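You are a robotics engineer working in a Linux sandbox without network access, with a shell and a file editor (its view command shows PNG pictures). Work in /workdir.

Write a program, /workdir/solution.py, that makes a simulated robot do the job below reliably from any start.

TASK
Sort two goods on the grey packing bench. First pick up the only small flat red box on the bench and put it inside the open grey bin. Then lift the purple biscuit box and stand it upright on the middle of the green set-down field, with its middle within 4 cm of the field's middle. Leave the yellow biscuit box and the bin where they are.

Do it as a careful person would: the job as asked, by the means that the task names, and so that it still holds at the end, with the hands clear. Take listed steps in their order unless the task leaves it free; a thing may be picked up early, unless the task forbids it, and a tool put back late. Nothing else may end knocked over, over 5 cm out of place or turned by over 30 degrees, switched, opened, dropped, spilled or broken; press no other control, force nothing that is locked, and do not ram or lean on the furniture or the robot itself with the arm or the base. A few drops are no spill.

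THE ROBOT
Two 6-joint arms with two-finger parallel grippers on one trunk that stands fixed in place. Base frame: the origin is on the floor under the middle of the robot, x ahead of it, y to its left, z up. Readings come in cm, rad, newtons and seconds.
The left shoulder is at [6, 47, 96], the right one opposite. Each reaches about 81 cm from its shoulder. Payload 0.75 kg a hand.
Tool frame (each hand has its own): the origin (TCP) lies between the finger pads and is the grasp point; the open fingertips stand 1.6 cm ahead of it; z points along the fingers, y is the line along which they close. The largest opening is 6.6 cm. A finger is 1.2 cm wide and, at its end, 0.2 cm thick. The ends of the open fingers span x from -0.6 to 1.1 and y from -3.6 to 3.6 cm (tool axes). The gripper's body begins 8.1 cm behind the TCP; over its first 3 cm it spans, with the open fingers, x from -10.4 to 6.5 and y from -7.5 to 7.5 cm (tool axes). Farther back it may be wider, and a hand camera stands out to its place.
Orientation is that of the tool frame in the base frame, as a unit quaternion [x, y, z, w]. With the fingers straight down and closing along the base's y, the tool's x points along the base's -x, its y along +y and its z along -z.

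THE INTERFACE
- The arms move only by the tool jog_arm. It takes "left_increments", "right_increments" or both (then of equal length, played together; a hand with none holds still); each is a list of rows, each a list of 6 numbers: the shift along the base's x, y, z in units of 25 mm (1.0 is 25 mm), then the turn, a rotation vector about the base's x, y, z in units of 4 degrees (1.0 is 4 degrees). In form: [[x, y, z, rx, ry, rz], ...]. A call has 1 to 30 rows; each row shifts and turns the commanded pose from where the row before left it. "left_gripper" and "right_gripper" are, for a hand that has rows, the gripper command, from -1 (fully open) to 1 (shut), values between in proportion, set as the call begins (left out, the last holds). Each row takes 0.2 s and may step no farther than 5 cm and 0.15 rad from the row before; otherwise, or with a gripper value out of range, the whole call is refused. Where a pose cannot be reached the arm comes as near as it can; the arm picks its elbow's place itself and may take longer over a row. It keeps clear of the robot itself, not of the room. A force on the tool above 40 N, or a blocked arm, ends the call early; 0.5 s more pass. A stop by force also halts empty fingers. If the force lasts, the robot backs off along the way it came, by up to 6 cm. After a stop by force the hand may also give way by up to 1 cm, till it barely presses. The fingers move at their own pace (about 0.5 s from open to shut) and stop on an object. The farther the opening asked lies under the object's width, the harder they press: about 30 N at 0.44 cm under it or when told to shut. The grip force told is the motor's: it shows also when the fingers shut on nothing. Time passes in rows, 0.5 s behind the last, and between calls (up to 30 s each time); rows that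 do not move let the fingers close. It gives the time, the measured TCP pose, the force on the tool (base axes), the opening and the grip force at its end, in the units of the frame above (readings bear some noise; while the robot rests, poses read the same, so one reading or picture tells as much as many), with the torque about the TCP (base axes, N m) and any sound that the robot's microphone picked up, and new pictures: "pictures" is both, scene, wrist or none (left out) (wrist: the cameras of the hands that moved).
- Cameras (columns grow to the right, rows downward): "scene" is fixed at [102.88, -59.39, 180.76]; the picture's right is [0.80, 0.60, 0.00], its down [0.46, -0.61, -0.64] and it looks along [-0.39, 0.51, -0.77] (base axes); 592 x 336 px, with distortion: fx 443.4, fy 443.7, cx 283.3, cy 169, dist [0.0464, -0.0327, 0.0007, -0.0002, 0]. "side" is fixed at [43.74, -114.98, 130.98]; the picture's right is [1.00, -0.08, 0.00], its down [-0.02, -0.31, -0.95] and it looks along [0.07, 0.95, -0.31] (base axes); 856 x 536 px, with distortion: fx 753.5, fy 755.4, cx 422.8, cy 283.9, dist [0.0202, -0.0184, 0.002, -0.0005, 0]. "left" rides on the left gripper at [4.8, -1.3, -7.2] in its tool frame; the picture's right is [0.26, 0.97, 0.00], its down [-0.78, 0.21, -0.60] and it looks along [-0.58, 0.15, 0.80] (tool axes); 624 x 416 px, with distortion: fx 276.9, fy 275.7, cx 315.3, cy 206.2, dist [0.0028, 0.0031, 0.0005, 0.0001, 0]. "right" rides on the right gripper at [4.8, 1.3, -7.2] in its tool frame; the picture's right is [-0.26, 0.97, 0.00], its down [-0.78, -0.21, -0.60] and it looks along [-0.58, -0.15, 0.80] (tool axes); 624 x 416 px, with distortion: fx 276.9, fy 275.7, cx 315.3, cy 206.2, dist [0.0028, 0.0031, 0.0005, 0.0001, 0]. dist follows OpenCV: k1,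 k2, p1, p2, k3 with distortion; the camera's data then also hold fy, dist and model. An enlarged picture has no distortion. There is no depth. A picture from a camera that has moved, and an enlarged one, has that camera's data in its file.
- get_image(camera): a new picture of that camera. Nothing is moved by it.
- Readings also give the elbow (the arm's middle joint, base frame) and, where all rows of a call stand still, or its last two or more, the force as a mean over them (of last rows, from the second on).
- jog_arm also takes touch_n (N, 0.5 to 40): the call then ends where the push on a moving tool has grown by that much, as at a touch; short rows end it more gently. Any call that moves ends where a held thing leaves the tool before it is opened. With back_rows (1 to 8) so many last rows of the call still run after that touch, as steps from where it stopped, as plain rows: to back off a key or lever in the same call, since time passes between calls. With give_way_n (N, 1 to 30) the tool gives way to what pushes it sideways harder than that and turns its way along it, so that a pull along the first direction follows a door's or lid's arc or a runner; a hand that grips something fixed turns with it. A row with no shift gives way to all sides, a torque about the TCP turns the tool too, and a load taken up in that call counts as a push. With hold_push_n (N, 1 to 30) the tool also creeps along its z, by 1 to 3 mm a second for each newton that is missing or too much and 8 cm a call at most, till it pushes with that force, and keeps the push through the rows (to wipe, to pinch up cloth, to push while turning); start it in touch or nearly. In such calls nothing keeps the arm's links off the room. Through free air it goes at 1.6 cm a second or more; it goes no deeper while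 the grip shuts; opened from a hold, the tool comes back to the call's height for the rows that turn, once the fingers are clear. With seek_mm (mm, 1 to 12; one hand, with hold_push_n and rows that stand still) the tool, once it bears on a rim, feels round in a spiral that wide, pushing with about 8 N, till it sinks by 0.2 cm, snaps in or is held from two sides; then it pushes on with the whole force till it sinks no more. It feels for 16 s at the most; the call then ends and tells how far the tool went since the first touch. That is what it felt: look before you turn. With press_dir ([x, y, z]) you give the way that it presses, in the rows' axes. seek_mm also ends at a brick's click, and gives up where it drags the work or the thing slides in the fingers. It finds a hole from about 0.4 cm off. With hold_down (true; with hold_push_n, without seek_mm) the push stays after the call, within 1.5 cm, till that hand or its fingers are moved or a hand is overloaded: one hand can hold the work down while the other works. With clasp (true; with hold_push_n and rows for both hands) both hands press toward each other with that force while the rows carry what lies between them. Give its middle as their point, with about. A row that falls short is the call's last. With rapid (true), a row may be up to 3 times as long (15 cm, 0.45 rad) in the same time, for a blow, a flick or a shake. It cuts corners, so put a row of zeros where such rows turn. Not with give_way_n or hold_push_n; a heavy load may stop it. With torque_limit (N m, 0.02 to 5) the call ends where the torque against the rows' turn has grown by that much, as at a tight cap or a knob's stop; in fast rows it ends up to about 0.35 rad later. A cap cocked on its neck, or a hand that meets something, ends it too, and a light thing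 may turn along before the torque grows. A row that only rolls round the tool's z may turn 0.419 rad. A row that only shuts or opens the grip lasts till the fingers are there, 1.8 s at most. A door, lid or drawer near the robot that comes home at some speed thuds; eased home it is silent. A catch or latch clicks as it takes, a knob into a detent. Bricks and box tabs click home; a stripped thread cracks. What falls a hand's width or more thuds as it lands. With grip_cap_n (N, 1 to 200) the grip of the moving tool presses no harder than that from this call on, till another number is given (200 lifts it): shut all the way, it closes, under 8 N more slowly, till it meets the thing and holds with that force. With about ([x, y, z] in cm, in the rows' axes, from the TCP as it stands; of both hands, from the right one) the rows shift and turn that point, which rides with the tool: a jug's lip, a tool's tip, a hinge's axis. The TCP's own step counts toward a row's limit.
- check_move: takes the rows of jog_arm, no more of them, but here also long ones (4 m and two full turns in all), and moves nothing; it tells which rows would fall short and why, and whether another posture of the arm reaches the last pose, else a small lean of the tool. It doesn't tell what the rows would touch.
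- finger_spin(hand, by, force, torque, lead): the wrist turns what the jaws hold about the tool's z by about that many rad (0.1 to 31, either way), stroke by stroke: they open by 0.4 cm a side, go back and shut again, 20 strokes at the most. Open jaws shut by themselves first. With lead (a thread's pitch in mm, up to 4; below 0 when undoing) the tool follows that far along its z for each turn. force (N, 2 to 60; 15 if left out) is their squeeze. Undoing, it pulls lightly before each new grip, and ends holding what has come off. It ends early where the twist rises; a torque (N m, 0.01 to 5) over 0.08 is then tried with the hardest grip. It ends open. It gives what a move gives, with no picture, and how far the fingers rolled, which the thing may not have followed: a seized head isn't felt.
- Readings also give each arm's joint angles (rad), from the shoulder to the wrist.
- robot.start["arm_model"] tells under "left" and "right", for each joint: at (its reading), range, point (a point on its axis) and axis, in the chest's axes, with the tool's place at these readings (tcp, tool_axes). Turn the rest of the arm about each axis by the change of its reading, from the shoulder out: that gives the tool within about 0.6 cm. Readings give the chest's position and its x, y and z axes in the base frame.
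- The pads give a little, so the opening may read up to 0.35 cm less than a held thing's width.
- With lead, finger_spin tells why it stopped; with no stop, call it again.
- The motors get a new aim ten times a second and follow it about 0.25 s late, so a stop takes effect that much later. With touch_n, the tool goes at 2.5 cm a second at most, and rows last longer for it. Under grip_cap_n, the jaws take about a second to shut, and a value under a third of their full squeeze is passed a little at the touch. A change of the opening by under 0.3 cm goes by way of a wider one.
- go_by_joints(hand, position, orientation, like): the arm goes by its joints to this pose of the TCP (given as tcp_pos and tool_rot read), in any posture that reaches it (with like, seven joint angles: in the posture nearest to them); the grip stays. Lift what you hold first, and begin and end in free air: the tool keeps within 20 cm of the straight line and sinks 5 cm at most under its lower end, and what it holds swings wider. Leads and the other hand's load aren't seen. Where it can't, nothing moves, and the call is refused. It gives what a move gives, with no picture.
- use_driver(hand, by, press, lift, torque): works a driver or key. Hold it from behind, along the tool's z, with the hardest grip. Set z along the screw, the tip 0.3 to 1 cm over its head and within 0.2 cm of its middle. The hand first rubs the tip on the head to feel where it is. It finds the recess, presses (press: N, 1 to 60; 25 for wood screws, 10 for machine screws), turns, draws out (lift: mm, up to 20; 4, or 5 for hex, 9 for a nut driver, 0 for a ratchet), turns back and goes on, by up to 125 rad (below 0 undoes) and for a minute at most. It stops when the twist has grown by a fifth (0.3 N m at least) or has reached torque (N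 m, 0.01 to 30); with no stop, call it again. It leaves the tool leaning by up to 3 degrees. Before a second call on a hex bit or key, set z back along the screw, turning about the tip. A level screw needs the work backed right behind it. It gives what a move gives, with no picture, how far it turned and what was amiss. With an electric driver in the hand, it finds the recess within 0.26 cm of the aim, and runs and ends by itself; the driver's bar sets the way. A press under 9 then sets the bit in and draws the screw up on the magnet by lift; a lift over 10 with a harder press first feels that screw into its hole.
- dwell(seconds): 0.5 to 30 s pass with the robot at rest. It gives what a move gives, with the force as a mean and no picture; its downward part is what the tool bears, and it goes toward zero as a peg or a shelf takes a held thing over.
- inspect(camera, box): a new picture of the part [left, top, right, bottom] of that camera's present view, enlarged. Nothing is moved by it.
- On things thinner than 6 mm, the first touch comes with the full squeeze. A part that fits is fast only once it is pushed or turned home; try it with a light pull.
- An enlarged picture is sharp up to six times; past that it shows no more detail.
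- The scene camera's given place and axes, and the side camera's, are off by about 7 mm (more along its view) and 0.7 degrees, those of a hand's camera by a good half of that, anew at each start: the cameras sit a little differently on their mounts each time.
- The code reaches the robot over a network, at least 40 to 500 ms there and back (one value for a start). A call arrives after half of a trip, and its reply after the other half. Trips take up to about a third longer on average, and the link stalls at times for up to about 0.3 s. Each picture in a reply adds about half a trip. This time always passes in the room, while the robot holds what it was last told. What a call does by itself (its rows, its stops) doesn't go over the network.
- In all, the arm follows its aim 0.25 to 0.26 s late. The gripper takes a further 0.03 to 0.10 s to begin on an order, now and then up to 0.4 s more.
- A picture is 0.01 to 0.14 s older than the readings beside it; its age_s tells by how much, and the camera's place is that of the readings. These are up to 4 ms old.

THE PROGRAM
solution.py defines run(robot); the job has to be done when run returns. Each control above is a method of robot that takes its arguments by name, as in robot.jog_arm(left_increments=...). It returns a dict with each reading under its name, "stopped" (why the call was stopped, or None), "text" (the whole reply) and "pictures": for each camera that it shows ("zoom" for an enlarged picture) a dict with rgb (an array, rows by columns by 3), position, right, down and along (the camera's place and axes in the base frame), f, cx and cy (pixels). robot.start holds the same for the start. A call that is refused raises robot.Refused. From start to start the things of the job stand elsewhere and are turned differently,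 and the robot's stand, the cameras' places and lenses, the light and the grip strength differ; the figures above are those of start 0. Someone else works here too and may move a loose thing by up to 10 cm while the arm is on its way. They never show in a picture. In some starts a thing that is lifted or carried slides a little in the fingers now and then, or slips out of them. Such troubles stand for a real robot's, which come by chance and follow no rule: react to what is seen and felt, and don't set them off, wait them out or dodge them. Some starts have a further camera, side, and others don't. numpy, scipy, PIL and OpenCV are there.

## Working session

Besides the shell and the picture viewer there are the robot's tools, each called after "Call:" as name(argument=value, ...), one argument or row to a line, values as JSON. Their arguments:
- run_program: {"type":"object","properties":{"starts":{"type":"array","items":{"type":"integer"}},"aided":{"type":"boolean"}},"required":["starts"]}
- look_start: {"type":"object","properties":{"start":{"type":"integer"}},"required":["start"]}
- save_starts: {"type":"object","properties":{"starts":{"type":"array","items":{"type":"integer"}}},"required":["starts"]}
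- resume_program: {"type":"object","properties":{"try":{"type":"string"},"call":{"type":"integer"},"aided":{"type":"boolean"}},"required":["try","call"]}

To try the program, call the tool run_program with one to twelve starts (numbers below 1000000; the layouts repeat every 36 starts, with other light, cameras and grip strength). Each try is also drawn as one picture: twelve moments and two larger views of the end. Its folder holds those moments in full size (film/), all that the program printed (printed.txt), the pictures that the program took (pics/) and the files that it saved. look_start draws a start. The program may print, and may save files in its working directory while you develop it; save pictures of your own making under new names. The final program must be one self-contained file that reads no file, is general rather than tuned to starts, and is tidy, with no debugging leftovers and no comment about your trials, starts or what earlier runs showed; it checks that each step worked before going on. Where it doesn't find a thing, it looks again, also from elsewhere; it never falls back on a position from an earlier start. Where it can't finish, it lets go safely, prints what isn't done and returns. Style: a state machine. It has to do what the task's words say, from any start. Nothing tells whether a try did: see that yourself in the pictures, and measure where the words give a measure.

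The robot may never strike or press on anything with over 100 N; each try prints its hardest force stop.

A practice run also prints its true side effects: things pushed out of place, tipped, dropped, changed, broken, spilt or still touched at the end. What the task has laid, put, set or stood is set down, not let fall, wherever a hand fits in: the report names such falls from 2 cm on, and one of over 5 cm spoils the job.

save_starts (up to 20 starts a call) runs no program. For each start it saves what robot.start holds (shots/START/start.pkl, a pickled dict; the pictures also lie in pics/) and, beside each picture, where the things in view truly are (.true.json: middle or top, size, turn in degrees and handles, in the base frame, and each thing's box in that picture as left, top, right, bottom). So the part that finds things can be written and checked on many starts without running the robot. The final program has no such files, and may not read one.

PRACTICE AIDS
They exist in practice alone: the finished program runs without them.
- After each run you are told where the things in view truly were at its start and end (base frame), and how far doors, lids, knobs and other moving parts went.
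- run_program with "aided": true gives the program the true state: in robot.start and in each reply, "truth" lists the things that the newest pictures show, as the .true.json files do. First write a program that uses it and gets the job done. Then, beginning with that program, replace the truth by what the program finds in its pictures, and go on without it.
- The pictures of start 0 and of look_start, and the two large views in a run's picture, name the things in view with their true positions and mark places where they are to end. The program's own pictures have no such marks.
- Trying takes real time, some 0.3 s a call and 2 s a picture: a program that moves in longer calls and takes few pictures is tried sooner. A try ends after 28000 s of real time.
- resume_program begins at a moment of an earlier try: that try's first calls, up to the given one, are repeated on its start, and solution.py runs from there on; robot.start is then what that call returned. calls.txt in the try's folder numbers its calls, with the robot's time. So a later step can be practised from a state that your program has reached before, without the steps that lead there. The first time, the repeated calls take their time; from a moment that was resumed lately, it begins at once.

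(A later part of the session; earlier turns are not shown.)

```bash
cd /workdir && wc -l src/*.py && cat src/d_motion.py
```

```text
  280 src/a_geometry.py
  332 src/b_vision.py
   48 src/c_mount.py
  196 src/d_motion.py
  294 src/e_plans.py
  481 src/f_job.py
 1631 total
# -------------------------------------------------------------------------- motion


class Setback(Exception):
    """A step has not worked; the message says how."""


class Space:
    """What one arm, with the thing in its hand, has to keep clear of."""
    WANTED = 4.5

    def __init__(self, side, solids, opening=OPEN, load=None):
        self.side = side
        self.points = np.vstack([hand_points(opening)] + ([load.edge_points()] if load else []))
        self.centres = np.array([[solid.p] for solid in solids])
        self.halves = np.array([[solid.size / 2] for solid in solids])
        self.axes = np.array([solid.R for solid in solids])

    def gap(self, points):
        outside = np.maximum(np.abs((points - self.centres) @ self.axes) - self.halves, 0)
        return np.sqrt(np.einsum("ijk,ijk->ij", outside, outside).min())

    def room(self, q):
        tool, forearm = tool_pose(self.side, q), forearm_points(self.side, q)
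        if abs(q[4]) > 1.4 and clearance(tool.to_own(forearm), HAND_BODY[:3]) < 0.8:
            return 0.0
        return self.gap(np.vstack([tool.to_base(self.points), forearm]))

    def route(self, start, goal):
        """Postures that lead from start to goal, with less room only near the two ends."""
        ends = [(tool_pose(self.side, q).p, self.room(q)) for q in (start, goal)]

        def free(a, b):
            for q in sweep(self.side, a, b):
                place = tool_pose(self.side, q).p
                least = min(room + 0.25 * np.linalg.norm(place - end) for end, room in ends)
                if self.room(q) < min(least, self.WANTED) - 0.6:
                    return False
            return True

        def raised(q, by):
            return [np.maximum(q - [0, by, 0, 0, 0, 0], JOINT_LOW + 0.1)] if by else []

        lifts = sorted(itertools.product((0, 0.15, 0.35, 0.6), repeat=2), key=sum)
        chance = np.random.default_rng(0)
        for attempt in range(400):
            first, last = lifts[attempt % len(lifts)]
            detour = []
            if attempt >= len(lifts):
                via = start + (goal - start) * chance.random(6) + chance.normal(0, 0.3, 6) - [0, 0.35, 0, 0, 0, 0]
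                detour = [np.clip(via, JOINT_LOW + [0.2, 0.2, 0.9, 0.2, 0.2, 0.2], JOINT_HIGH - 0.2)]
            way = [start] + raised(start, first) + detour + raised(goal, last) + [goal]
            if all(free(a, b) for a, b in zip(way, way[1:])):
                return way[1:]
        raise Setback(f"the {self.side} arm has no free way")


class Arm:
    """One arm. Its joints trail their command, so the command is made to lead them.

    `holding` names the box in its hand, and `load` is that box in the tool's frame.
    """

    def __init__(self, robot, side):
        self.robot, self.side = robot, side
        self.holding = self.load = None
        self._read(robot.start)
        self._forget_command()

    def _read(self, reply):
        self.q = np.delete(reply[f"{self.side}_joint angles"], 2) * JOINT_SIGNS[self.side]
        self.tool = tool_pose(self.side, self.q)
        self.opening = reply[f"{self.side}_opening"]

    def _forget_command(self):
        self.aim, self.way, self.extra = self.q, np.ones(6, int), np.zeros((2, 6))

    def _lead(self, q):
        """How far ahead of q the command has to be, for the way that each joint is turning."""
        tool, elbow, wrist = chain(self.side, q)
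        hand, out = (tool.p + wrist) / 2, rot_z(q[0])[:, 0]
        far, near = (hand - SHOULDER[self.side]) @ out, (hand - elbow) @ out
        usual = np.array([[-0.004, -0.0009 * far, -0.007 - 0.00033 * near, -0.005, -0.005, -0.005],
                          [0.004, 0.0117 - 0.00033 * far, 0.003, 0.005, 0.005, 0.005]])
        return (usual + self.extra)[self.way, range(6)]

    def _aims(self, path):
        aims, mark = [], self.q
        for q in path:
            moved = np.abs(q - mark) > 0.0009
            self.way, mark = np.where(moved, q > mark, self.way).astype(int), np.where(moved, q, mark)
            aims.append(q + self._lead(q))
        return aims

    def _take(self, reply, goal):
        self._read(reply)
        if reply["stopped"] or np.linalg.norm(self.tool.p - tool_pose(self.side, goal).p) > 4.5:
            self._forget_command()
            raise Setback(f"the {self.side} arm was stopped: {reply['stopped'] or 'it fell short'}")

    def _jog(self, rows, **options):
        return self.robot.jog_arm(**{f"{self.side}_increments": np.asarray(rows, float).tolist()}, **options)

    def follow(self, path):
        rows, pose = [], tool_pose(self.side, self.aim)
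        for q, aim in zip(path, self._aims(path)):
            last, pose = pose, tool_pose(self.side, aim)
            shift, turn = pose.p - last.p, turn_between(last.R, pose.R)
            parts = int(max(np.linalg.norm(shift) / 4.8, np.linalg.norm(turn) / 0.145)) + 1
            rows += [(q, np.concatenate([shift / 2.5, np.degrees(turn) / 4]) / parts)] * parts
        self.aim = aim
        for first in range(0, len(rows), 30):
            goals, increments = zip(*rows[first:first + 30])
            self._take(self._jog(increments), goals[-1])

    def swing(self, goal):
        """Go by the joints. Unlike rows, this is sure of a straight wrist and sets the command anew."""
        for q in np.linspace(self.q, goal, int(np.abs(goal - self.q).max() / 0.9) + 2)[1:]:
            aim = self._aims([q])[0]
            pose = tool_pose(self.side, aim)
            reply = self.robot.go_by_joints(hand=self.side, position=pose.p.tolist(),
                                            orientation=Rotation.from_matrix(pose.R).as_quat().tolist(),
                                            like=np.insert(aim * JOINT_SIGNS[self.side], 2, 0).tolist())
            self.aim = aim
            self._take(reply, q)

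    def travel(self, goal, space):
        if np.abs(goal - self.q).max() < 0.03:
            return
        self.extra[:] = 0
        for q in space.route(self.q, goal):
            least_bend = min(abs(step[4]) for step in sweep(self.side, self.q, q))
            if least_bend < 0.2 and np.abs(q - self.q)[3:].max() > 0.3:
                with contextlib.suppress(self.robot.Refused):
                    self.swing(q)
                    continue
            self.follow(sweep(self.side, self.q, q))

    def straight(self, goal, step=1.2, within=None):
        """Move the tool along a line, and then correct it until it is that near the goal."""
        for _ in range(4 if within else 1):
            path = line(self.side, self.q, goal, step)
            if path is None:
                raise Setback(f"the {self.side} arm cannot reach")
            self.follow(path)
            self.extra[self.way, range(6)] += 0.7 * np.clip(self.aim - self.q - self._lead(self.q), -0.02, 0.02)
            if within and np.linalg.norm(self.tool.p - goal.p) < within:
                return

    def feel(self, start, shift, point, step=0.6):
        """Move from start by shift in small steps, until that point of the tool is held up.

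        Returns how far it got by then, or None if nothing was in the way.
        """
        length, ahead = np.linalg.norm(shift), unit(shift)
        for gone in np.linspace(0, length, int(np.ceil(length / step)) + 1)[1:]:
            goal, learnt = start.shifted(gone * ahead), self.extra.copy()
            for _ in range(2):
                self.straight(goal)
                short = (goal.to_base(point) - self.tool.to_base(point)) @ ahead
                if short < 0.3:
                    break
            else:
                self.extra = learnt
                self.follow([self.q])
                return gone - short
        return None

    def _set_fingers(self, opening, **options):
        """Command that opening, and wait until the fingers have come to rest."""
        options[f"{self.side}_gripper"] = 1 - 2 * opening / OPEN
        for _ in range(4):
            before = self.opening
            self._take(self._jog(np.zeros((5, 6)), **options), self.q)
            if abs(self.opening - opening) < 0.1 or abs(self.opening - before) < 0.05:
                return

    def shut(self, force):
        self._set_fingers(0.0, grip_cap_n=force)

    def open(self, opening=OPEN):
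        self.holding = self.load = None
        self._set_fingers(opening)

    def carried(self):
        return self.tool @ self.load

    def bite(self):
        """How far the fingertips reach over the nearest edge of the held box."""
        inside = self.load.size / 2 - np.abs(self.load.to_own([0, 0, TIP]))
        return np.delete(inside, self.load.size.argmin()).min()

    def refresh(self):
        self._read(self.robot.dwell(seconds=0.5))
```

```bash
cd /workdir && cat src/e_plans.py
```

```text
# ------------------------------------------------------------------------ planning

# `grip` is the tool's pose in the box's frame, `box` where the box then is, `q` the posture.
Plan = namedtuple("Plan", "cost side grip box q")
BENCH = Box.between([10, -150, 60], [150, 150, BENCH_Z])
RED_RELEASE, RED_STANDOFF, BISCUIT_DEPTH = 3.8, 3.5, 3.0
HOVER = {"red": 12.0, "biscuit": 5.0}
ARMS_DOUBT = 3.0  # How far one hand may be from where the other expects it.
HARD_MOVE, NO_LAY = 9.0, 20.0  # Costs.


def red_grip(edge, slant, along, depth, flip):
    """A pinch across the flat box's thickness, over one of its edges, with the tips that deep."""
    inward = rot_z(edge * np.pi / 2)
    tips = inward @ [depth - RED_SIZE[edge % 2] / 2, along, 0]
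    return Pose(tips, tool_axes(inward @ rot_z(slant)[:, 0], flip * UP)).backed(TIP)


def biscuit_grip(end, tilt, along, flip):
    """A grip from above across the upright box's width, leaning toward one of its ends."""
    return Pose([-end * along, 0, BISCUIT_SIZE[2] / 2 - BISCUIT_DEPTH],
                tool_axes([end * np.sin(tilt), 0, -np.cos(tilt)], np.array([0, flip, 0])))


def biscuit_standoff(grip):
    """How far back from its grip the hand has its tips just over the box."""
    return TIP + (BISCUIT_DEPTH + 1.3) / -grip.R[2, 2]


def strain(q):
    """The cost of a posture near full stretch, near the end of a joint, or with a straight wrist."""
    slack = np.minimum(q - JOINT_LOW, JOINT_HIGH - q).min()
    return (8 * max(0, 0.95 + CROOK - q[2]) ** 2 + 20 * max(0, 0.4 - slack) ** 2
            + 20 * max(0, 0.5 - abs(q[4])) ** 2)


def crowding(room, least=1.5):
    return np.inf if room < least else 0.6 * max(0, 4 - room) ** 2


def slopes():
    """Ways for the flat box to stand on one edge in the bin, with room to tip flat.

    Each is a cost, the direction of that edge in the box's frame, and the box in the bin's frame.
    """
    inner = BIN_SIZE[:2] / 2 - BIN_WALL
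    for edge, face, heading in itertools.product(range(4), (1, -1), np.arange(24) * np.pi / 12):
        frame, half = rot_z(edge * np.pi / 2) @ np.diag([1, face, face]), RED_SIZE[edge % 2] / 2
        for u, v in itertools.product((0, -3, 3, -6, 6), (0, -1.5, 1.5)):
            flat = Box([u, v, BIN_FLOOR - BIN_SIZE[2] / 2], rot_z(heading) @ frame.T, RED_SIZE)
            cost = crowding((inner - np.abs(flat.corners()[:, :2])).min() + 0.6, 2.0) + 0.3 * (face < 0)
            foot = flat.to_base(half * frame[:, 0])
            for slope in np.radians([35, 43, 51, 60, 67, 73]) if cost < np.inf else ():
                R = rot_z(heading) @ rot_y(slope)
                box = Box(foot + R @ [-half, 0, RED_SIZE[2] / 2], R @ frame.T, RED_SIZE)
                yield cost + 0.25 * half * np.sin(slope), frame[:, 0], box


SLOPES = sorted(slopes(), key=lambda way: way[0])


def reach(side, pose, *also):
    """Strain and posture of each way to reach the pose, and from there the other poses."""
    for q in postures(side, pose, 0.14):
        others = [posture_near(side, other, q, 0.12) for other in also]
        if all(other is not None for other in others):
            yield max(map(strain, [q] + others)), q


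def cheapest(plans):
    return min((plan for plan in plans if plan and plan.cost < np.inf), key=lambda plan: plan.cost, default=None)


class Planner:
    """Chooses grips and places among the things found so far."""

    def __init__(self, things, arms, cameras):
        self.things, self.arms, self.cameras = things, arms, cameras
        self.chance, self.variety = np.random.default_rng(0), 0.0
        self.skew = {side: np.zeros(3) for side in arms}

    def whim(self):
        """A chance cost, which makes a second attempt differ from the first."""
        return self.variety * self.chance.random()

    def set_skew(self, side, skew):
        """Note by how much this arm sees the other one to be off its readings."""
        self.skew = {side: skew, OTHER[side]: -skew}

    def solids(self, side, without=()):
        """What stands in the way of this arm; "arm" in `without` leaves out the other one."""
        solids = [BENCH, PLATFORM, shoulder_solid(side)]
        if "field" in self.things:
            x, y, _ = self.things["field"].p
            solids += [Box.between([x + 9.5, -150, BENCH_Z], [150, y + 14, 87.5]),
                       Box.between([x + 27, -150, BENCH_Z], [150, 150, 94]),
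                       Box.between([10, y + 72, BENCH_Z], [150, 150, 87.5])]
        else:
            solids.append(Box.between([20, -150, BENCH_Z], [150, 150, 90]))
        for name, box in self.things.items():
            if name != "field" and name not in without:
                solids += bin_walls(box) if name == "bin" else [box]
        if "arm" not in without:
            other = self.arms[OTHER[side]]
            parts = arm_solids(other.side, other.q, other.opening) + ([other.carried()] if other.load else [])
            solids += [part.grown(1.0).shifted(self.skew[side]) for part in parts]
        return solids

    def space(self, side, without=(), **options):
        return Space(side, self.solids(side, without), **options)

    def turning(self, side, q):
        return 0.06 * np.abs(q - self.arms[side].q).sum()

    def look(self, plan, space, doubt=1.0):
        """A posture short of the grip from which the hand sees the box, even if that is `doubt` off."""
        goal = plan.box @ plan.grip
        points = np.vstack([plan.box.edge_points(), plan.box.grown(doubt).edge_points(3.0)])
        rises = (5.0, 2.5) if abs(goal.R[2, 2]) < 0.3 else (0.0, 2.5)
        looks = []
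        for back, across, rise in itertools.product({9 + 2 * doubt, 11.0, 8.5}, (0.0, 3.5, 7.0, 10.0), rises):
            pose = goal.backed(back).shifted(across * goal.R[:, 0] + rise * UP)
            q = posture_near(plan.side, pose, plan.q, 0.14)
            if q is not None:
                unseen = self.cameras[plan.side].in_tool.unseen(pose.to_own(points)).mean()
                cost = 8 * unseen + 0.05 * across + 0.1 * abs(rise - rises[0]) + 0.3 * strain(q)
                looks.append(plan._replace(cost=cost + crowding(space.room(q) - doubt), q=q))
        return cheapest(looks)

    def pinch(self):
        """How to take the flat box off the upright one, if possible with a hand that reaches the bin."""
        red, biscuit = self.things["red"], self.things["biscuit"]
        support, fingers = red.inverse() @ biscuit, finger_points(OPEN)
        spaces = {side: self.space(side, ["red", "biscuit"]) for side in SHOULDER}
        plans = []
        for edge, slant, along, flip in itertools.product(range(4), np.radians(np.arange(-60, 61, 15)),
                                                          (0, -2.5, 2.5), (1, -1)):
            depth = next((depth for depth in np.arange(2.6, 1.25, -0.1) if support.distance(
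                red_grip(edge, slant, along, depth, flip).to_base(fingers)).min() > 0.45), None)
            if depth is None:
                continue
            grip = red_grip(edge, slant, along, depth, flip)
            pose = red @ grip
            cost = 2 * max(0, 2.2 - depth) + 0.1 * abs(along + 2.5 * np.sin(slant)) + slant ** 2 + self.whim()
            cost += crowding(biscuit.distance(pose.to_base(HAND_BODY_POINTS)).min() + 1.0)
            for side, space in spaces.items():
                for effort, q in reach(side, pose, pose.backed(RED_STANDOFF), pose.shifted(6 * UP)):
                    room = min(space.room(q), space.gap(pose.backed(RED_STANDOFF).to_base(space.points)))
                    plans.append(Plan(cost + effort + crowding(room) + self.turning(side, q), side, grip, red, q))
        ranked = []
        for side in SHOULDER:
            space = self.space(side)
            own = sorted((plan for plan in plans if plan.side == side and plan.cost < np.inf), key=lambda p: p.cost)
            for plan in itertools.islice((plan for plan in own if self.look(plan, space)), 6):
                lay = self.lay(side, plan.grip)
                ranked.append(plan._replace(cost=plan.cost + min(lay.cost if lay else np.inf, 3.5)))
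        return cheapest(ranked)

    def lay(self, side, grip, tub=None):
        """How to stand the held flat box on the bin's floor, at a slope, so that it tips flat."""
        tub = tub or self.things["bin"]
        space = self.space(side, ["red", "arm"], opening=RED_RELEASE)
        best = Plan(np.inf, side, grip, None, None)
        for cost, forward, box in SLOPES:
            if cost >= best.cost:
                break
            if forward @ grip.R[:, 2] < 0.45:
                continue
            cost, box = cost + self.whim(), tub @ box
            pose = box @ grip
            for effort, q in reach(side, pose, pose.shifted(HOVER["red"] * UP), pose.backed(5.0)):
                if cost + effort < best.cost:
                    plan = Plan(cost + effort + crowding(space.room(q), 0.8), side, grip, box, q)
                    best = cheapest([best, plan]) or best
        return cheapest([best])

    def second_grips(self, taker, first):
        """Grips (cost, grip) on the flat box that keep off the first one, by how they suit the bin."""
        fingers = [first @ part for part in finger_solids(OPEN)]
        lays, grips = {}, []
        for slant, along in ((0, 0.0), (25, 0.0), (45, 0.0), (45, -2.5), (60, -2.5)):
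            for edge, sign, flip in itertools.product(range(4), (1, -1) if slant else (0,), (1, -1)):
                grip = red_grip(edge, np.radians(sign * slant), sign * along, 2.8, flip)
                if clearance(grip.to_base(finger_points(OPEN)), fingers) > 1.2:
                    kind = (slant, along, edge % 2, sign * flip)
                    if kind not in lays:
                        lay = self.lay(taker, grip)
                        lays[kind] = lay.cost if lay else NO_LAY
                    grips.append((lays[kind] + 0.01 * slant, grip))
            if slant and min(lays.values(), default=np.inf) < 3:
                break
        return grips

    def hand_over(self, giver, grip):
        """Plans for the giving and the taking hand, with a grip that suits the bin if there is one."""
        taker = OTHER[giver]
        grips = self.second_grips(taker, grip)
        fixed = {side: self.solids(side, ["red", "arm"]) for side in SHOULDER}
        giving_space, options = Space(giver, fixed[giver]), []
        for *place, yaw in itertools.product((30, 37, 44), (-14, 0, 14), (100, 106), np.arange(18) * np.pi / 9):
            box = Box(place, rot_z(yaw), RED_SIZE)
            for effort, q in reach(giver, box @ grip, (box @ grip).backed(7.0)):
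                cost = effort + crowding(giving_space.room(q) - 2.0) + self.turning(giver, q)
                give = Plan(cost, giver, grip, box, q)
                for lay_cost, other in grips if give.cost < np.inf else ():
                    for effort, q in reach(taker, box @ other, (box @ other).backed(9.0)):
                        cost = give.cost + lay_cost + effort + self.turning(taker, q) + self.whim()
                        options.append((give, Plan(cost, taker, other, box, q)))
        best = (np.inf, None)
        for give, take in sorted(options, key=lambda option: option[1].cost):
            if take.cost >= best[0]:
                break
            partner = arm_solids(giver, give.q, OPEN)[:-len(finger_solids(OPEN))]
            space = Space(taker, fixed[taker] + partner)
            cost = take.cost + crowding(space.room(take.q) - 1.5)
            look = cost < best[0] and self.look(take, space, ARMS_DOUBT)
            if look and cost + 0.3 * look.cost < best[0]:
                best = (cost + 0.3 * look.cost, (give, take))
        return best[1]

    def biscuit_grips(self, biscuit):
        """The ways to grip the upright box where it stands, the best first."""
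        plans = []
        for side in SHOULDER:
            space = self.space(side, ["biscuit"])
            for end, tilt, along, flip in itertools.product((1, -1), np.radians([0, 15, 30, 42, 54]), (0, 2, 4), (1, -1)):
                grip = biscuit_grip(end, tilt, along, flip)
                pose = biscuit @ grip
                cost = 1.2 * tilt ** 2 + 0.05 * along ** 2 + self.whim()
                cost += crowding(biscuit.distance(pose.to_base(HAND_BODY_POINTS)).min() + 1.5, 2.5)
                for effort, q in reach(side, pose, pose.backed(8.5), pose.shifted(HOVER["biscuit"] * UP)):
                    plans.append(Plan(cost + effort + crowding(space.room(q)) + self.turning(side, q),
                                      side, grip, biscuit, q))
        return sorted((plan for plan in plans if plan.cost < np.inf), key=lambda plan: plan.cost)

    def stand(self, side, grip, boxes, start):
        """The best of these places (cost, box) for the held upright box, coming from the posture `start`."""
        space, plans = self.space(side, ["biscuit", "arm"]), []
        for cost, box in boxes:
            pose = box @ grip
            for effort, q in reach(side, pose, pose.backed(biscuit_standoff(grip)), pose.shifted(HOVER["biscuit"] * UP)):
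                beside = space.gap(box.shifted(5 * UP).edge_points())
                total = cost + effort + crowding(space.room(q)) + crowding(beside + 1.0) + 0.15 * np.abs(q - start).sum()
                plans.append(Plan(total, side, grip, box, q))
        return cheapest(plans)

    def field_places(self):
        field = self.things["field"]
        return [(0.8 * np.hypot(*shift) + 0.3 * abs(np.sin(2 * turn)),
                 Box.standing(field.p[:2] + shift, field.yaw + turn, BISCUIT_SIZE))
                for shift in ((0, 0), (-1.2, 0), (-0.8, -1.2)) for turn in np.radians(np.arange(0, 360, 15))]

    def bench_places(self, turns=12):
        """Places on the near side of the field, where the bench is bare."""
        field = self.things["field"]
        return [(0.0, Box.standing(field.p[:2] + shift, turn * np.pi / 6, BISCUIT_SIZE))
                for shift in itertools.product((-22, -14, -6), (-8, 2, 12, 22)) for turn in range(turns)]

    def put_aside(self, arm):
        """How to leave the held box on the bare bench."""
        grip = arm.load.inverse()
        if arm.holding == "biscuit":
            return self.stand(arm.side, grip, self.bench_places(), arm.q)
        space = self.space(arm.side, ["arm"])
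        spots = [Box.standing([x, y], 0, BIN_SIZE, BENCH_Z - BIN_FLOOR)
                 for x, y in itertools.product((34, 42, 50), range(-30, 31, 15))]
        plans = (self.lay(arm.side, grip, spot) for spot in spots)
        return cheapest(plan for plan in plans if plan and space.gap(plan.box.grown(3).shifted(7 * UP).edge_points()))

    def move(self, biscuit, places, tries=14):
        """The cost of, and the plans for, gripping the upright box and standing it on one of the places."""
        best = (np.inf, None)
        for take in self.biscuit_grips(biscuit):
            if take.cost >= best[0] or not tries:
                break
            put = self.stand(take.side, take.grip, places, take.q)
            if put and self.look(take, self.space(take.side, ["biscuit"])):
                best = min(best, (take.cost + put.cost, (take, put)), key=lambda option: option[0])
                tries -= 1
        return best

    def move_biscuit(self):
        """Plans to take the upright box to the field, or else to a place from which that can be done."""
        biscuit, field = self.things["biscuit"], self.field_places()
        cost, plans = self.move(biscuit, field)
        if cost < HARD_MOVE:
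            return plans
        onward = [(self.move(box, field, tries=1)[0], box) for _, box in self.bench_places(turns=6)]
        stages = [(effort, box.at(box.p, rot_z(half_turn) @ box.R))
                  for effort, box in onward if effort < HARD_MOVE for half_turn in (0, np.pi)]
        staged_cost, staged_plans = self.move(biscuit, stages)
        return staged_plans if staged_cost + 2 < cost else plans
```

```bash
cd /workdir && cat src/f_job.py
```

```text
# --------------------------------------------------------------- the state machine

COLOUR = {"red": "red", "biscuit": "purple"}
GRIP_WIDTH = {"red": (1.3, 2.8), "biscuit": (5.2, 6.35)}
GRIP_FORCE = {"red": 28.0, "biscuit": 21.0}  # A harder squeeze dents the cartons.
LEAST_BITE = {"red": 0.9, "biscuit": 2.0}
ONWARD = {"red": "route_red", "biscuit": "stand_biscuit"}  # The state that goes on with a held box.
FINDERS = {"bin": (find_bin, 0.62), "field": (find_field, 0.2)}
FIELD_TOLERANCE = 2.6
MOST_SETBACKS, MOST_PASSES, MOST_REGRIPS, MOST_STEPS = 12, 5, 3, 70
LEVEL = np.array([1.0, 1.0, 0.0])


def rest_posture(side, outward):
    return np.array([outward * np.sign(SHOULDER[side][1]), -0.45, 1.75, 0.0, 1.75, 0.0])


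def best_fit(view, boxes, names, spread, axes, also=()):
    """The best fit from several starts: a step either way along each axis, and `also` these shifts."""
    starts = [np.zeros(3), *(3.5 * axes), *(-3.5 * axes), *also]
    return max((Fit(view, [box.shifted(start) for box in boxes], [COLOUR[name] for name in names], spread,
                    (0.3, 0.3, 0.03), 3.5) for start in starts), key=lambda fit: fit.score)


class Job:
    """Each state is a method that does one step and returns the name of the next state."""

    def __init__(self, robot):
        self.robot = robot
        pictures = robot.start["pictures"]
        self.arms = {side: Arm(robot, side) for side in SHOULDER}
        self.cameras = {side: HandCamera(pictures[side], arm.tool) for side, arm in self.arms.items()}
        self.fixed = {name: View(pictures[name], white_balance(pictures[name]))
                      for name in ("scene", "side") if name in pictures}
        self.drift = {name: np.zeros(3) for name in self.fixed}
        self.things, self.source = {}, {}
        self.planner = Planner(self.things, self.arms, self.cameras)
        self.next_plan = self.taken_from = None
        self.red_done = self.biscuit_done = False
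        self.setbacks = self.passes = self.regrips = 0

    def run(self):
        state = "begin"
        for _ in range(MOST_STEPS):
            if state == "done" or self.setbacks > MOST_SETBACKS:
                break
            try:
                state = getattr(self, state)()
            except (Setback, self.robot.Refused) as trouble:
                print(f"{state}: {trouble}")
                self.setbacks += 1
                self.planner.variety = min(0.4 * (self.setbacks - 1), 2.0)
                state = "recover"
        if state == "done":
            print("The red box is in the bin and the purple box stands on the field.")
        else:
            self.give_up()

    @property
    def carrier(self):
        """The arm that holds a box, if one does."""
        return next((arm for arm in self.arms.values() if arm.holding), None)

    # ---- looking

    def hand_view(self, side, tool=None):
        arm = self.arms[side]
        picture = self.robot.get_image(camera=side)["pictures"][side]
        return self.cameras[side].view(picture, tool or arm.tool, arm.opening)

    def fixed_view(self, camera, around=None, half=16.0):
        """A fixed camera's picture, enlarged around a place if one is given; None if that is out of view."""
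        whole = self.fixed[camera]
        if around is None:
            picture = self.robot.get_image(camera=camera)["pictures"][camera]
        else:
            centre = whole.project(around - self.drift[camera])
            pixels = whole.K[0, 0] * half / whole.depth(around)
            box = np.clip([centre - pixels, centre + pixels], 0, [whole.width, whole.height]).astype(int)
            if (box[1] - box[0]).min() < max(pixels * 0.7, 8):
                return None
            picture = self.robot.inspect(camera=camera, box=box.ravel().tolist())["pictures"]["zoom"]
        view = View(picture, whole.gains)
        view.pose = view.pose.shifted(self.drift[camera])
        view.solids = [solid for arm in self.arms.values() for solid in arm_solids(arm.side, arm.q, arm.opening)]
        return view

    def views(self):
        """Pictures of the bench from one place after another, each with its camera's name."""
        for camera in self.fixed:
            yield camera, self.fixed_view(camera)
        for side, arm in self.arms.items():
            for inward in (0.9, 0.45):
                arm.travel(rest_posture(side, -inward) + [0, 0.45, -0.45, 0, 0, 0], self.planner.space(side))
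                yield side, self.hand_view(side)
            self.park(side)

    def seek_goods(self, camera, view):
        """The upright box, with the flat one on it if that is still there."""
        places = view.blobs("purple", BENCH_Z + BISCUIT_SIZE[2] / 2, 12)
        if places and camera in self.fixed:
            view = self.fixed_view(camera, places[0] + UP) or view
        fit = None if self.red_done else find_box(view, "purple", BISCUIT_SIZE, carrying=("red", RED_SIZE))
        fit = fit or find_box(view, "purple", BISCUIT_SIZE)
        return dict(zip(("biscuit", "red"), fit.boxes)) if fit else {}

    def seek(self, camera, view, found):
        """Add to `found` what this picture shows of the things that are still missing."""
        before = set(found)
        if "biscuit" not in found:
            found.update(self.seek_goods(camera, view))
        if "yellow" not in found:
            for place in view.blobs("yellow", BENCH_Z + BISCUIT_SIZE[2] / 2, 45)[:1]:
                if place[0] > 30:
                    found["yellow"] = Box.standing(place, 0, [14.0, 14.0, BISCUIT_SIZE[2]])
        goods = [found[name] for name in COLOUR if name in found]
        for name, (finder, good) in FINDERS.items():
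            if name not in found:
                box, quality = finder(view, goods + [found[key] for key in found.keys() & {"bin"}])
                if quality > good:
                    found[name] = box
        if "red" not in found and "bin" in found and red_in_bin(view, found["bin"], goods) > 10:
            self.red_done = True
        self.source.update({name: camera for name in found.keys() - before})

    def reframe(self, camera, shift):
        """Shift a fixed camera and all that it has found, so that they agree with the arm at work."""
        self.drift[camera] = self.drift[camera] + shift * LEVEL
        for name, box in self.things.items():
            if self.source[name] == camera:
                self.things[name] = box.shifted(shift * LEVEL)

    def first_fit(self, side, names, boxes):
        """The boxes in the hand's picture, looked for well beyond where they are thought to be."""
        view = self.hand_view(side)
        spread = (2.5, 2.5, 2.5, 0.1, 0.1, 0.2) if self.carrier else (2.5, 2.5, 1.5, 0.06, 0.06, 0.1)
        patches = [view.pose.p + view.rays(centre)[0] * view.depth(boxes[0].p) - boxes[0].p
                   for _, centre in view.patches(COLOUR[names[0]])[:1]]
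        return best_fit(view, boxes, names, spread, view.pose.R.T[:2], [p for p in patches if np.linalg.norm(p) < 12])

    def close_fit(self, side, names, boxes):
        return Fit(self.hand_view(side), boxes, [COLOUR[name] for name in names],
                   (0.8, 0.8, 0.8, 0.03, 0.03, 0.04), (0.3, 0.3, 0.03), 1.5)

    def compare_cameras(self, names, boxes):
        """Split the difference between the camera that found these boxes and the hand's camera."""
        camera, known = self.source[names[0]], [self.things[name] for name in names]
        view = self.fixed_view(camera, known[0].p) if camera in self.fixed else None
        fit = view and Fit(view, known, [COLOUR[name] for name in names], ON_BENCH, (0.3, 0.3, 0.03))
        if fit and fit.sound():
            self.reframe(camera, 0.6 * (boxes[0].p - fit.box.p))
        self.things.update(zip(names, boxes))

    def find_again(self, name, camera):
        """The bin or the field, looked for near its last place; None if it doesn't show well."""
        finder, good = FINDERS[name]
        in_front = [self.things[key] for key in COLOUR if key in self.things] + [self.carrier.carried()]
        box, quality = finder(self.fixed_view(camera), in_front, near=self.things[name].p)
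        return box if quality > good else None

    def bin_has_moved(self):
        tub = self.things["bin"]
        seen = self.source["bin"] in self.fixed and self.find_again("bin", self.source["bin"])
        if not seen:
            return False
        self.things["bin"] = seen
        return np.linalg.norm(seen.p - tub.p) + 12 * abs(np.sin(seen.yaw - tub.yaw)) > 2.0

    def compare_load(self, target):
        """Set the target's place right by a fixed camera that shows both it and the held box."""
        carried = self.carrier.carried()
        for camera in sorted(self.fixed, key=lambda camera: camera != self.source[target]):
            view = self.fixed_view(camera, carried.p, 15.0)
            spread = (3.0, 3.0, 0.05 if camera == "scene" else 1.0, 0.08, 0.08, 0.08)
            fit = view and best_fit(view, [carried], [self.carrier.holding], spread, np.eye(3)[:2])
            if fit and fit.sound(0.6, 20):
                seen = self.things[target] if camera == self.source[target] else self.find_again(target, camera)
                if seen:
                    self.things[target], self.source[target] = seen, camera
                    return self.reframe(camera, carried.p - fit.box.p)

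    def check_hold(self):
        """Make sure that the box is still in the hand, and see how it sits there."""
        arm = self.carrier
        if not self.grips(arm, arm.holding):
            raise Setback(f"the {COLOUR[arm.holding]} box is no longer in the hand")
        view = self.hand_view(arm.side, Pose(np.zeros(3)))
        fit = max((Fit(view, [arm.load.shifted([0, 0, slide])], [COLOUR[arm.holding]], IN_JAWS)
                   for slide in (0.0, 1.2, 2.4)), key=lambda fit: fit.score)
        if fit.sound():
            arm.load = fit.box

    # ---- moves shared by several states

    def park(self, side):
        """Draw the arm aside, to where it hides the least from the scene camera."""
        grid = np.array(list(itertools.product(range(24, 80, 5), range(-38, 48, 5), (BENCH_Z, BENCH_Z + 12))))
        eye = self.fixed["scene"].pose.p

        def hidden(outward):
            solids = arm_solids(side, rest_posture(side, outward), OPEN)
            return np.any([solid.hides(eye, grid, 2.0) for solid in solids], axis=0).mean() + 0.01 * outward

        self.arms[side].travel(rest_posture(side, min((0.3, 0.8, 1.4), key=hidden)), self.planner.space(side))

    def carry(self, q):
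        arm = self.carrier
        arm.travel(q, self.planner.space(arm.side, opening=arm.opening, load=arm.load))

    @staticmethod
    def grips(arm, name):
        return GRIP_WIDTH[name][0] < arm.opening < GRIP_WIDTH[name][1]

    def look_at(self, plan, names):
        """Bring the open hand to where its camera has a full view of the boxes. Returns them as seen."""
        arm, giver = self.arms[plan.side], self.carrier
        boxes = [giver.carried()] if giver else [self.things[name] for name in names]
        for _ in range(3):
            space = self.planner.space(plan.side)
            look = self.planner.look(plan._replace(box=boxes[0]), space, ARMS_DOUBT if giver else 1.0)
            if look is None:
                raise Setback("there is no room to look at the box")
            arm.travel(look.q, space)
            fit = self.first_fit(plan.side, names, boxes)
            if fit.match[0] < 0.4 or fit.hits[0] < 14:
                break
            settled = fit.match[0] > 0.7 and np.linalg.norm(fit.box.p - boxes[0].p) < 3.5
            boxes = fit.boxes
            if giver:
                self.planner.set_skew(plan.side, fit.box.p - giver.carried().p)
            else:
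                self.compare_cameras(names, boxes)
            if settled:
                return boxes
        raise Setback(f"the {plan.side} hand does not see the {COLOUR[names[0]]} box where it should be")

    def line_up(self, plan, names, standoff, within):
        """Bring the open hand to its standoff from the grip, by its own camera. Returns the box."""
        arm, boxes = self.arms[plan.side], self.look_at(plan, names)
        q = posture_near(plan.side, boxes[0] @ plan.grip, arm.q, 0.04)
        if q is None or (self.carrier is None and self.planner.space(plan.side, names).room(q) < 0.8):
            raise Setback("the grip that was chosen cannot be had where the box is")
        for _ in range(5):
            arm.straight((boxes[0] @ plan.grip).backed(standoff), within=within)
            fit = self.close_fit(plan.side, names, boxes)
            if fit.match[0] < 0.55 or fit.hits[0] < 14:
                raise Setback(f"the {COLOUR[names[0]]} box is no longer where the {plan.side} hand saw it")
            boxes = fit.boxes
            miss = (boxes[0] @ plan.grip).backed(standoff - TIP).to_own(arm.tool.to_base([0, 0, TIP]))
            if (np.abs(miss) < [0.7, within, 0.7]).all():
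                return boxes[0]
        raise Setback("the hand does not come into line with the box")

    def take_hold(self, name, plan):
        arm = self.arms[plan.side]
        arm.shut(GRIP_FORCE[name])
        if not self.grips(arm, name):
            raise Setback(f"the fingers did not close on the {COLOUR[name]} box")
        arm.holding, arm.load = name, plan.grip.inverse() @ plan.box.at(np.zeros(3), np.eye(3))
        self.taken_from = arm.carried()
        self.things.pop(name, None)

    def draw_up(self, arm, height):
        """Raise the hand by up to that height, drawing it in where the arm is too short."""
        inward = unit((SHOULDER[arm.side] - arm.tool.p) * LEVEL)
        for share, pull in itertools.product((1.0, 0.5), (0.0, 0.3)):
            goal = arm.tool.shifted(share * height * (UP + pull * inward))
            if line(arm.side, arm.q, goal):
                return arm.straight(goal, within=1.0)

    def hover(self, plan):
        """Carry the held box to over its planned place."""
        self.carry(posture_near(plan.side, (plan.box @ plan.grip).shifted(HOVER[self.carrier.holding] * UP), plan.q))
        self.check_hold()

    def lower(self, box, grip):
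        """Lower the held box onto that place until it bears, let go of it, and draw the hand back."""
        arm = self.carrier
        name, pose = arm.holding, box @ arm.load.inverse()
        hover = np.clip(arm.tool.p[2] - pose.p[2], 1.0, HOVER[name] - 1)
        if np.linalg.norm(pose.p - (box @ grip).p) > 1.5:
            raise Setback("the box has slid in the fingers")
        start, corners = pose.shifted(hover * UP), box.corners()
        if any(posture_near(arm.side, end, arm.q, 0.07) is None for end in (start, pose.shifted(-UP))):
            raise Setback("the place is out of reach")
        arm.straight(start, within=0.4)
        foot = pose.to_own(corners[corners[:, 2] < corners[:, 2].min() + 0.1].mean(0))
        lowered = arm.feel(start, -(hover + 3.5) * UP, foot)
        if lowered is None or lowered < hover - 3.5:
            raise Setback("the box does not come to rest where it should")
        if name == "red":
            arm.open(RED_RELEASE)
            arm.straight(arm.tool.backed(5.0), step=0.5)
            self.draw_up(arm, 9.0)
            arm.open()
        else:
            self.things[name] = arm.carried()
            arm.open()
            arm.straight(arm.tool.backed(biscuit_standoff(grip) + 1.5), step=0.6)

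    def set_down(self, plan, target):
        """Carry the held box over its place at the target, line it up there, and leave it there."""
        before = self.things[target]
        self.hover(plan)
        if target == "bin" and self.bin_has_moved():
            raise Setback("the bin has been moved")
        self.compare_load(target)
        self.lower(plan.box.shifted(self.things[target].p - before.p), plan.grip)

    def put_aside(self):
        """Leave the held box on the bare bench."""
        plan = self.planner.put_aside(self.carrier)
        if plan is None:
            raise Setback("there is no free place on the bench")
        self.hover(plan)
        self.lower(plan.box, plan.grip)

    def let_down(self):
        """Leave the held box on whatever is below it."""
        arm = self.carrier
        height = arm.carried().corners()[:, 2].min() - BENCH_Z
        if arm.feel(arm.tool, -(height + 3.5) * UP, arm.load.p) is None:
            raise Setback("nothing bears the box")
        arm.open()

    def clear_away(self, arm):
        """Open the hand, draw it out of where it is, and park it."""
        if arm.opening < OPEN - 0.1:
            arm.open()
        if arm.tool.p[2] < 109:
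            if line(arm.side, arm.q, arm.tool.backed(6.0)):
                arm.straight(arm.tool.backed(6.0))
            self.draw_up(arm, 8.0)
        self.park(arm.side)

    # ---- states

    def begin(self):
        for arm in self.arms.values():
            arm.swing(arm.q - [0, 0.05, 0, 0, 0, 0])
        return "survey"

    def survey(self):
        for side in self.arms:
            self.park(side)
            self.hand_view(side)
        found = {name: self.things[name] for name in self.things.keys() & {"field"}}
        self.things.pop("red", None)
        for camera, view in self.views():
            self.seek(camera, view, found)
            self.things.update(found)
            if {"biscuit", "bin", "field"} <= found.keys() and (self.red_done or "red" in found):
                break
        else:
            raise Setback("not all things can be found")
        self.biscuit_done = np.linalg.norm((found["biscuit"].p - found["field"].p)[:2]) < FIELD_TOLERANCE
        if not self.red_done:
            return "pinch_red"
        return "done" if self.biscuit_done else "grip_biscuit"

    def pinch_red(self):
        plan = self.planner.pinch()
        if plan is None:
            raise Setback("no hand reaches the red box")
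        arm = self.arms[plan.side]
        red = self.line_up(plan, ["red", "biscuit"], RED_STANDOFF, 0.4)
        arm.straight((red @ plan.grip).shifted(0.3 * UP), step=0.8, within=0.2)
        self.take_hold("red", plan)
        self.draw_up(arm, 6.0)
        return "check_lift"

    def route_red(self):
        """Decide whether the hand that has the red box can lay it into the bin itself."""
        self.bin_has_moved()
        side, grip = self.carrier.side, self.carrier.load.inverse()
        self.next_plan = own = self.planner.lay(side, grip)
        if own and own.cost < 3.5:
            return "lay_red"
        plans = self.planner.hand_over(side, grip) if self.passes < MOST_PASSES else None
        if plans and (own is None or plans[1].cost + 2.5 + self.passes < own.cost):
            self.next_plan = plans
            return "pass_red"
        if own is None:
            raise Setback("no hand reaches into the bin")
        return "lay_red"

    def pass_red(self):
        give, take = self.next_plan
        giver, taker = self.arms[give.side], self.arms[take.side]
        self.carry(give.q)
        self.check_hold()
        red = self.line_up(take, ["red"], RED_STANDOFF + 0.8, 0.4)
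        taker.straight(red @ take.grip, step=0.8, within=0.2)
        self.take_hold("red", take)
        self.passes += 1
        giver.open()
        giver.straight(giver.tool.backed(7.0))
        self.park(give.side)
        self.planner.set_skew(give.side, np.zeros(3))
        self.check_hold()
        return "route_red"

    def lay_red(self):
        self.set_down(self.next_plan, "bin")
        return "survey"

    def grip_biscuit(self):
        plans = self.planner.move_biscuit()
        if plans is None:
            raise Setback("no hand can take the purple box to the field")
        take, put = plans
        self.next_plan = self.things["field"].inverse() @ put.box
        arm, standoff = self.arms[take.side], biscuit_standoff(take.grip)
        goal = self.line_up(take, ["biscuit"], standoff, 0.12) @ take.grip
        if arm.feel(goal.backed(standoff), standoff * goal.R[:, 2], [0, 0, TIP], step=0.9) is not None:
            raise Setback("a finger has met the purple box")
        self.take_hold("biscuit", take)
        self.draw_up(arm, HOVER["biscuit"])
        return "check_lift"

    def stand_biscuit(self):
        arm, grip = self.carrier, self.carrier.load.inverse()
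        staging = np.linalg.norm(self.next_plan.p[:2]) > 4
        places = [(0.0, self.things["field"] @ self.next_plan)] if staging else self.planner.field_places()
        plan = (self.planner.stand(arm.side, grip, places, arm.q)
                or self.planner.stand(arm.side, grip, self.planner.bench_places(), arm.q))
        if plan is None:
            raise Setback("there is no place to stand the purple box")
        self.set_down(plan, "field")
        return "survey"

    def check_lift(self):
        """If the lifted box has slid to the fingertips, put it back, to take it anew."""
        self.check_hold()
        arm = self.carrier
        if arm.bite() > LEAST_BITE[arm.holding] or self.regrips == MOST_REGRIPS:
            return ONWARD[arm.holding]
        print(f"The {COLOUR[arm.holding]} box has slid in the fingers and is put back.")
        self.regrips += 1
        self.lower(self.taken_from, arm.load.inverse())
        return "survey"

    def recover(self):
        """Get the hands clear, and go on from what they hold."""
        for arm in self.arms.values():
            arm.refresh()
            if arm.holding and not self.grips(arm, arm.holding):
                arm.open()
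        for arm in self.arms.values():
            if not arm.holding:
                self.clear_away(arm)
        arm = self.carrier
        if arm is None:
            return "survey"
        self.check_hold()
        low = BENCH_Z + HOVER[arm.holding] - arm.carried().corners()[:, 2].min()
        if low > 1:
            self.draw_up(arm, low)
        return ONWARD[arm.holding]

    def give_up(self):
        """Set down on the bench what is still held, get the hands clear, and tell what is not done."""
        for let_go in (self.put_aside, self.put_aside, self.let_down):
            try:
                self.recover()
                if self.carrier:
                    let_go()
                    self.recover()
                break
            except (Setback, self.robot.Refused) as trouble:
                print(f"give_up: {trouble}")
        if self.carrier:
            print(f"The {self.carrier.side} hand has found no safe place for the {COLOUR[self.carrier.holding]} box.")
        if not self.red_done:
            print("Not done: the red box is not in the bin.")
        if not self.biscuit_done:
            print("Not done: the purple box does not stand on the middle of the field.")


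def run(robot):
    Job(robot).run()
```

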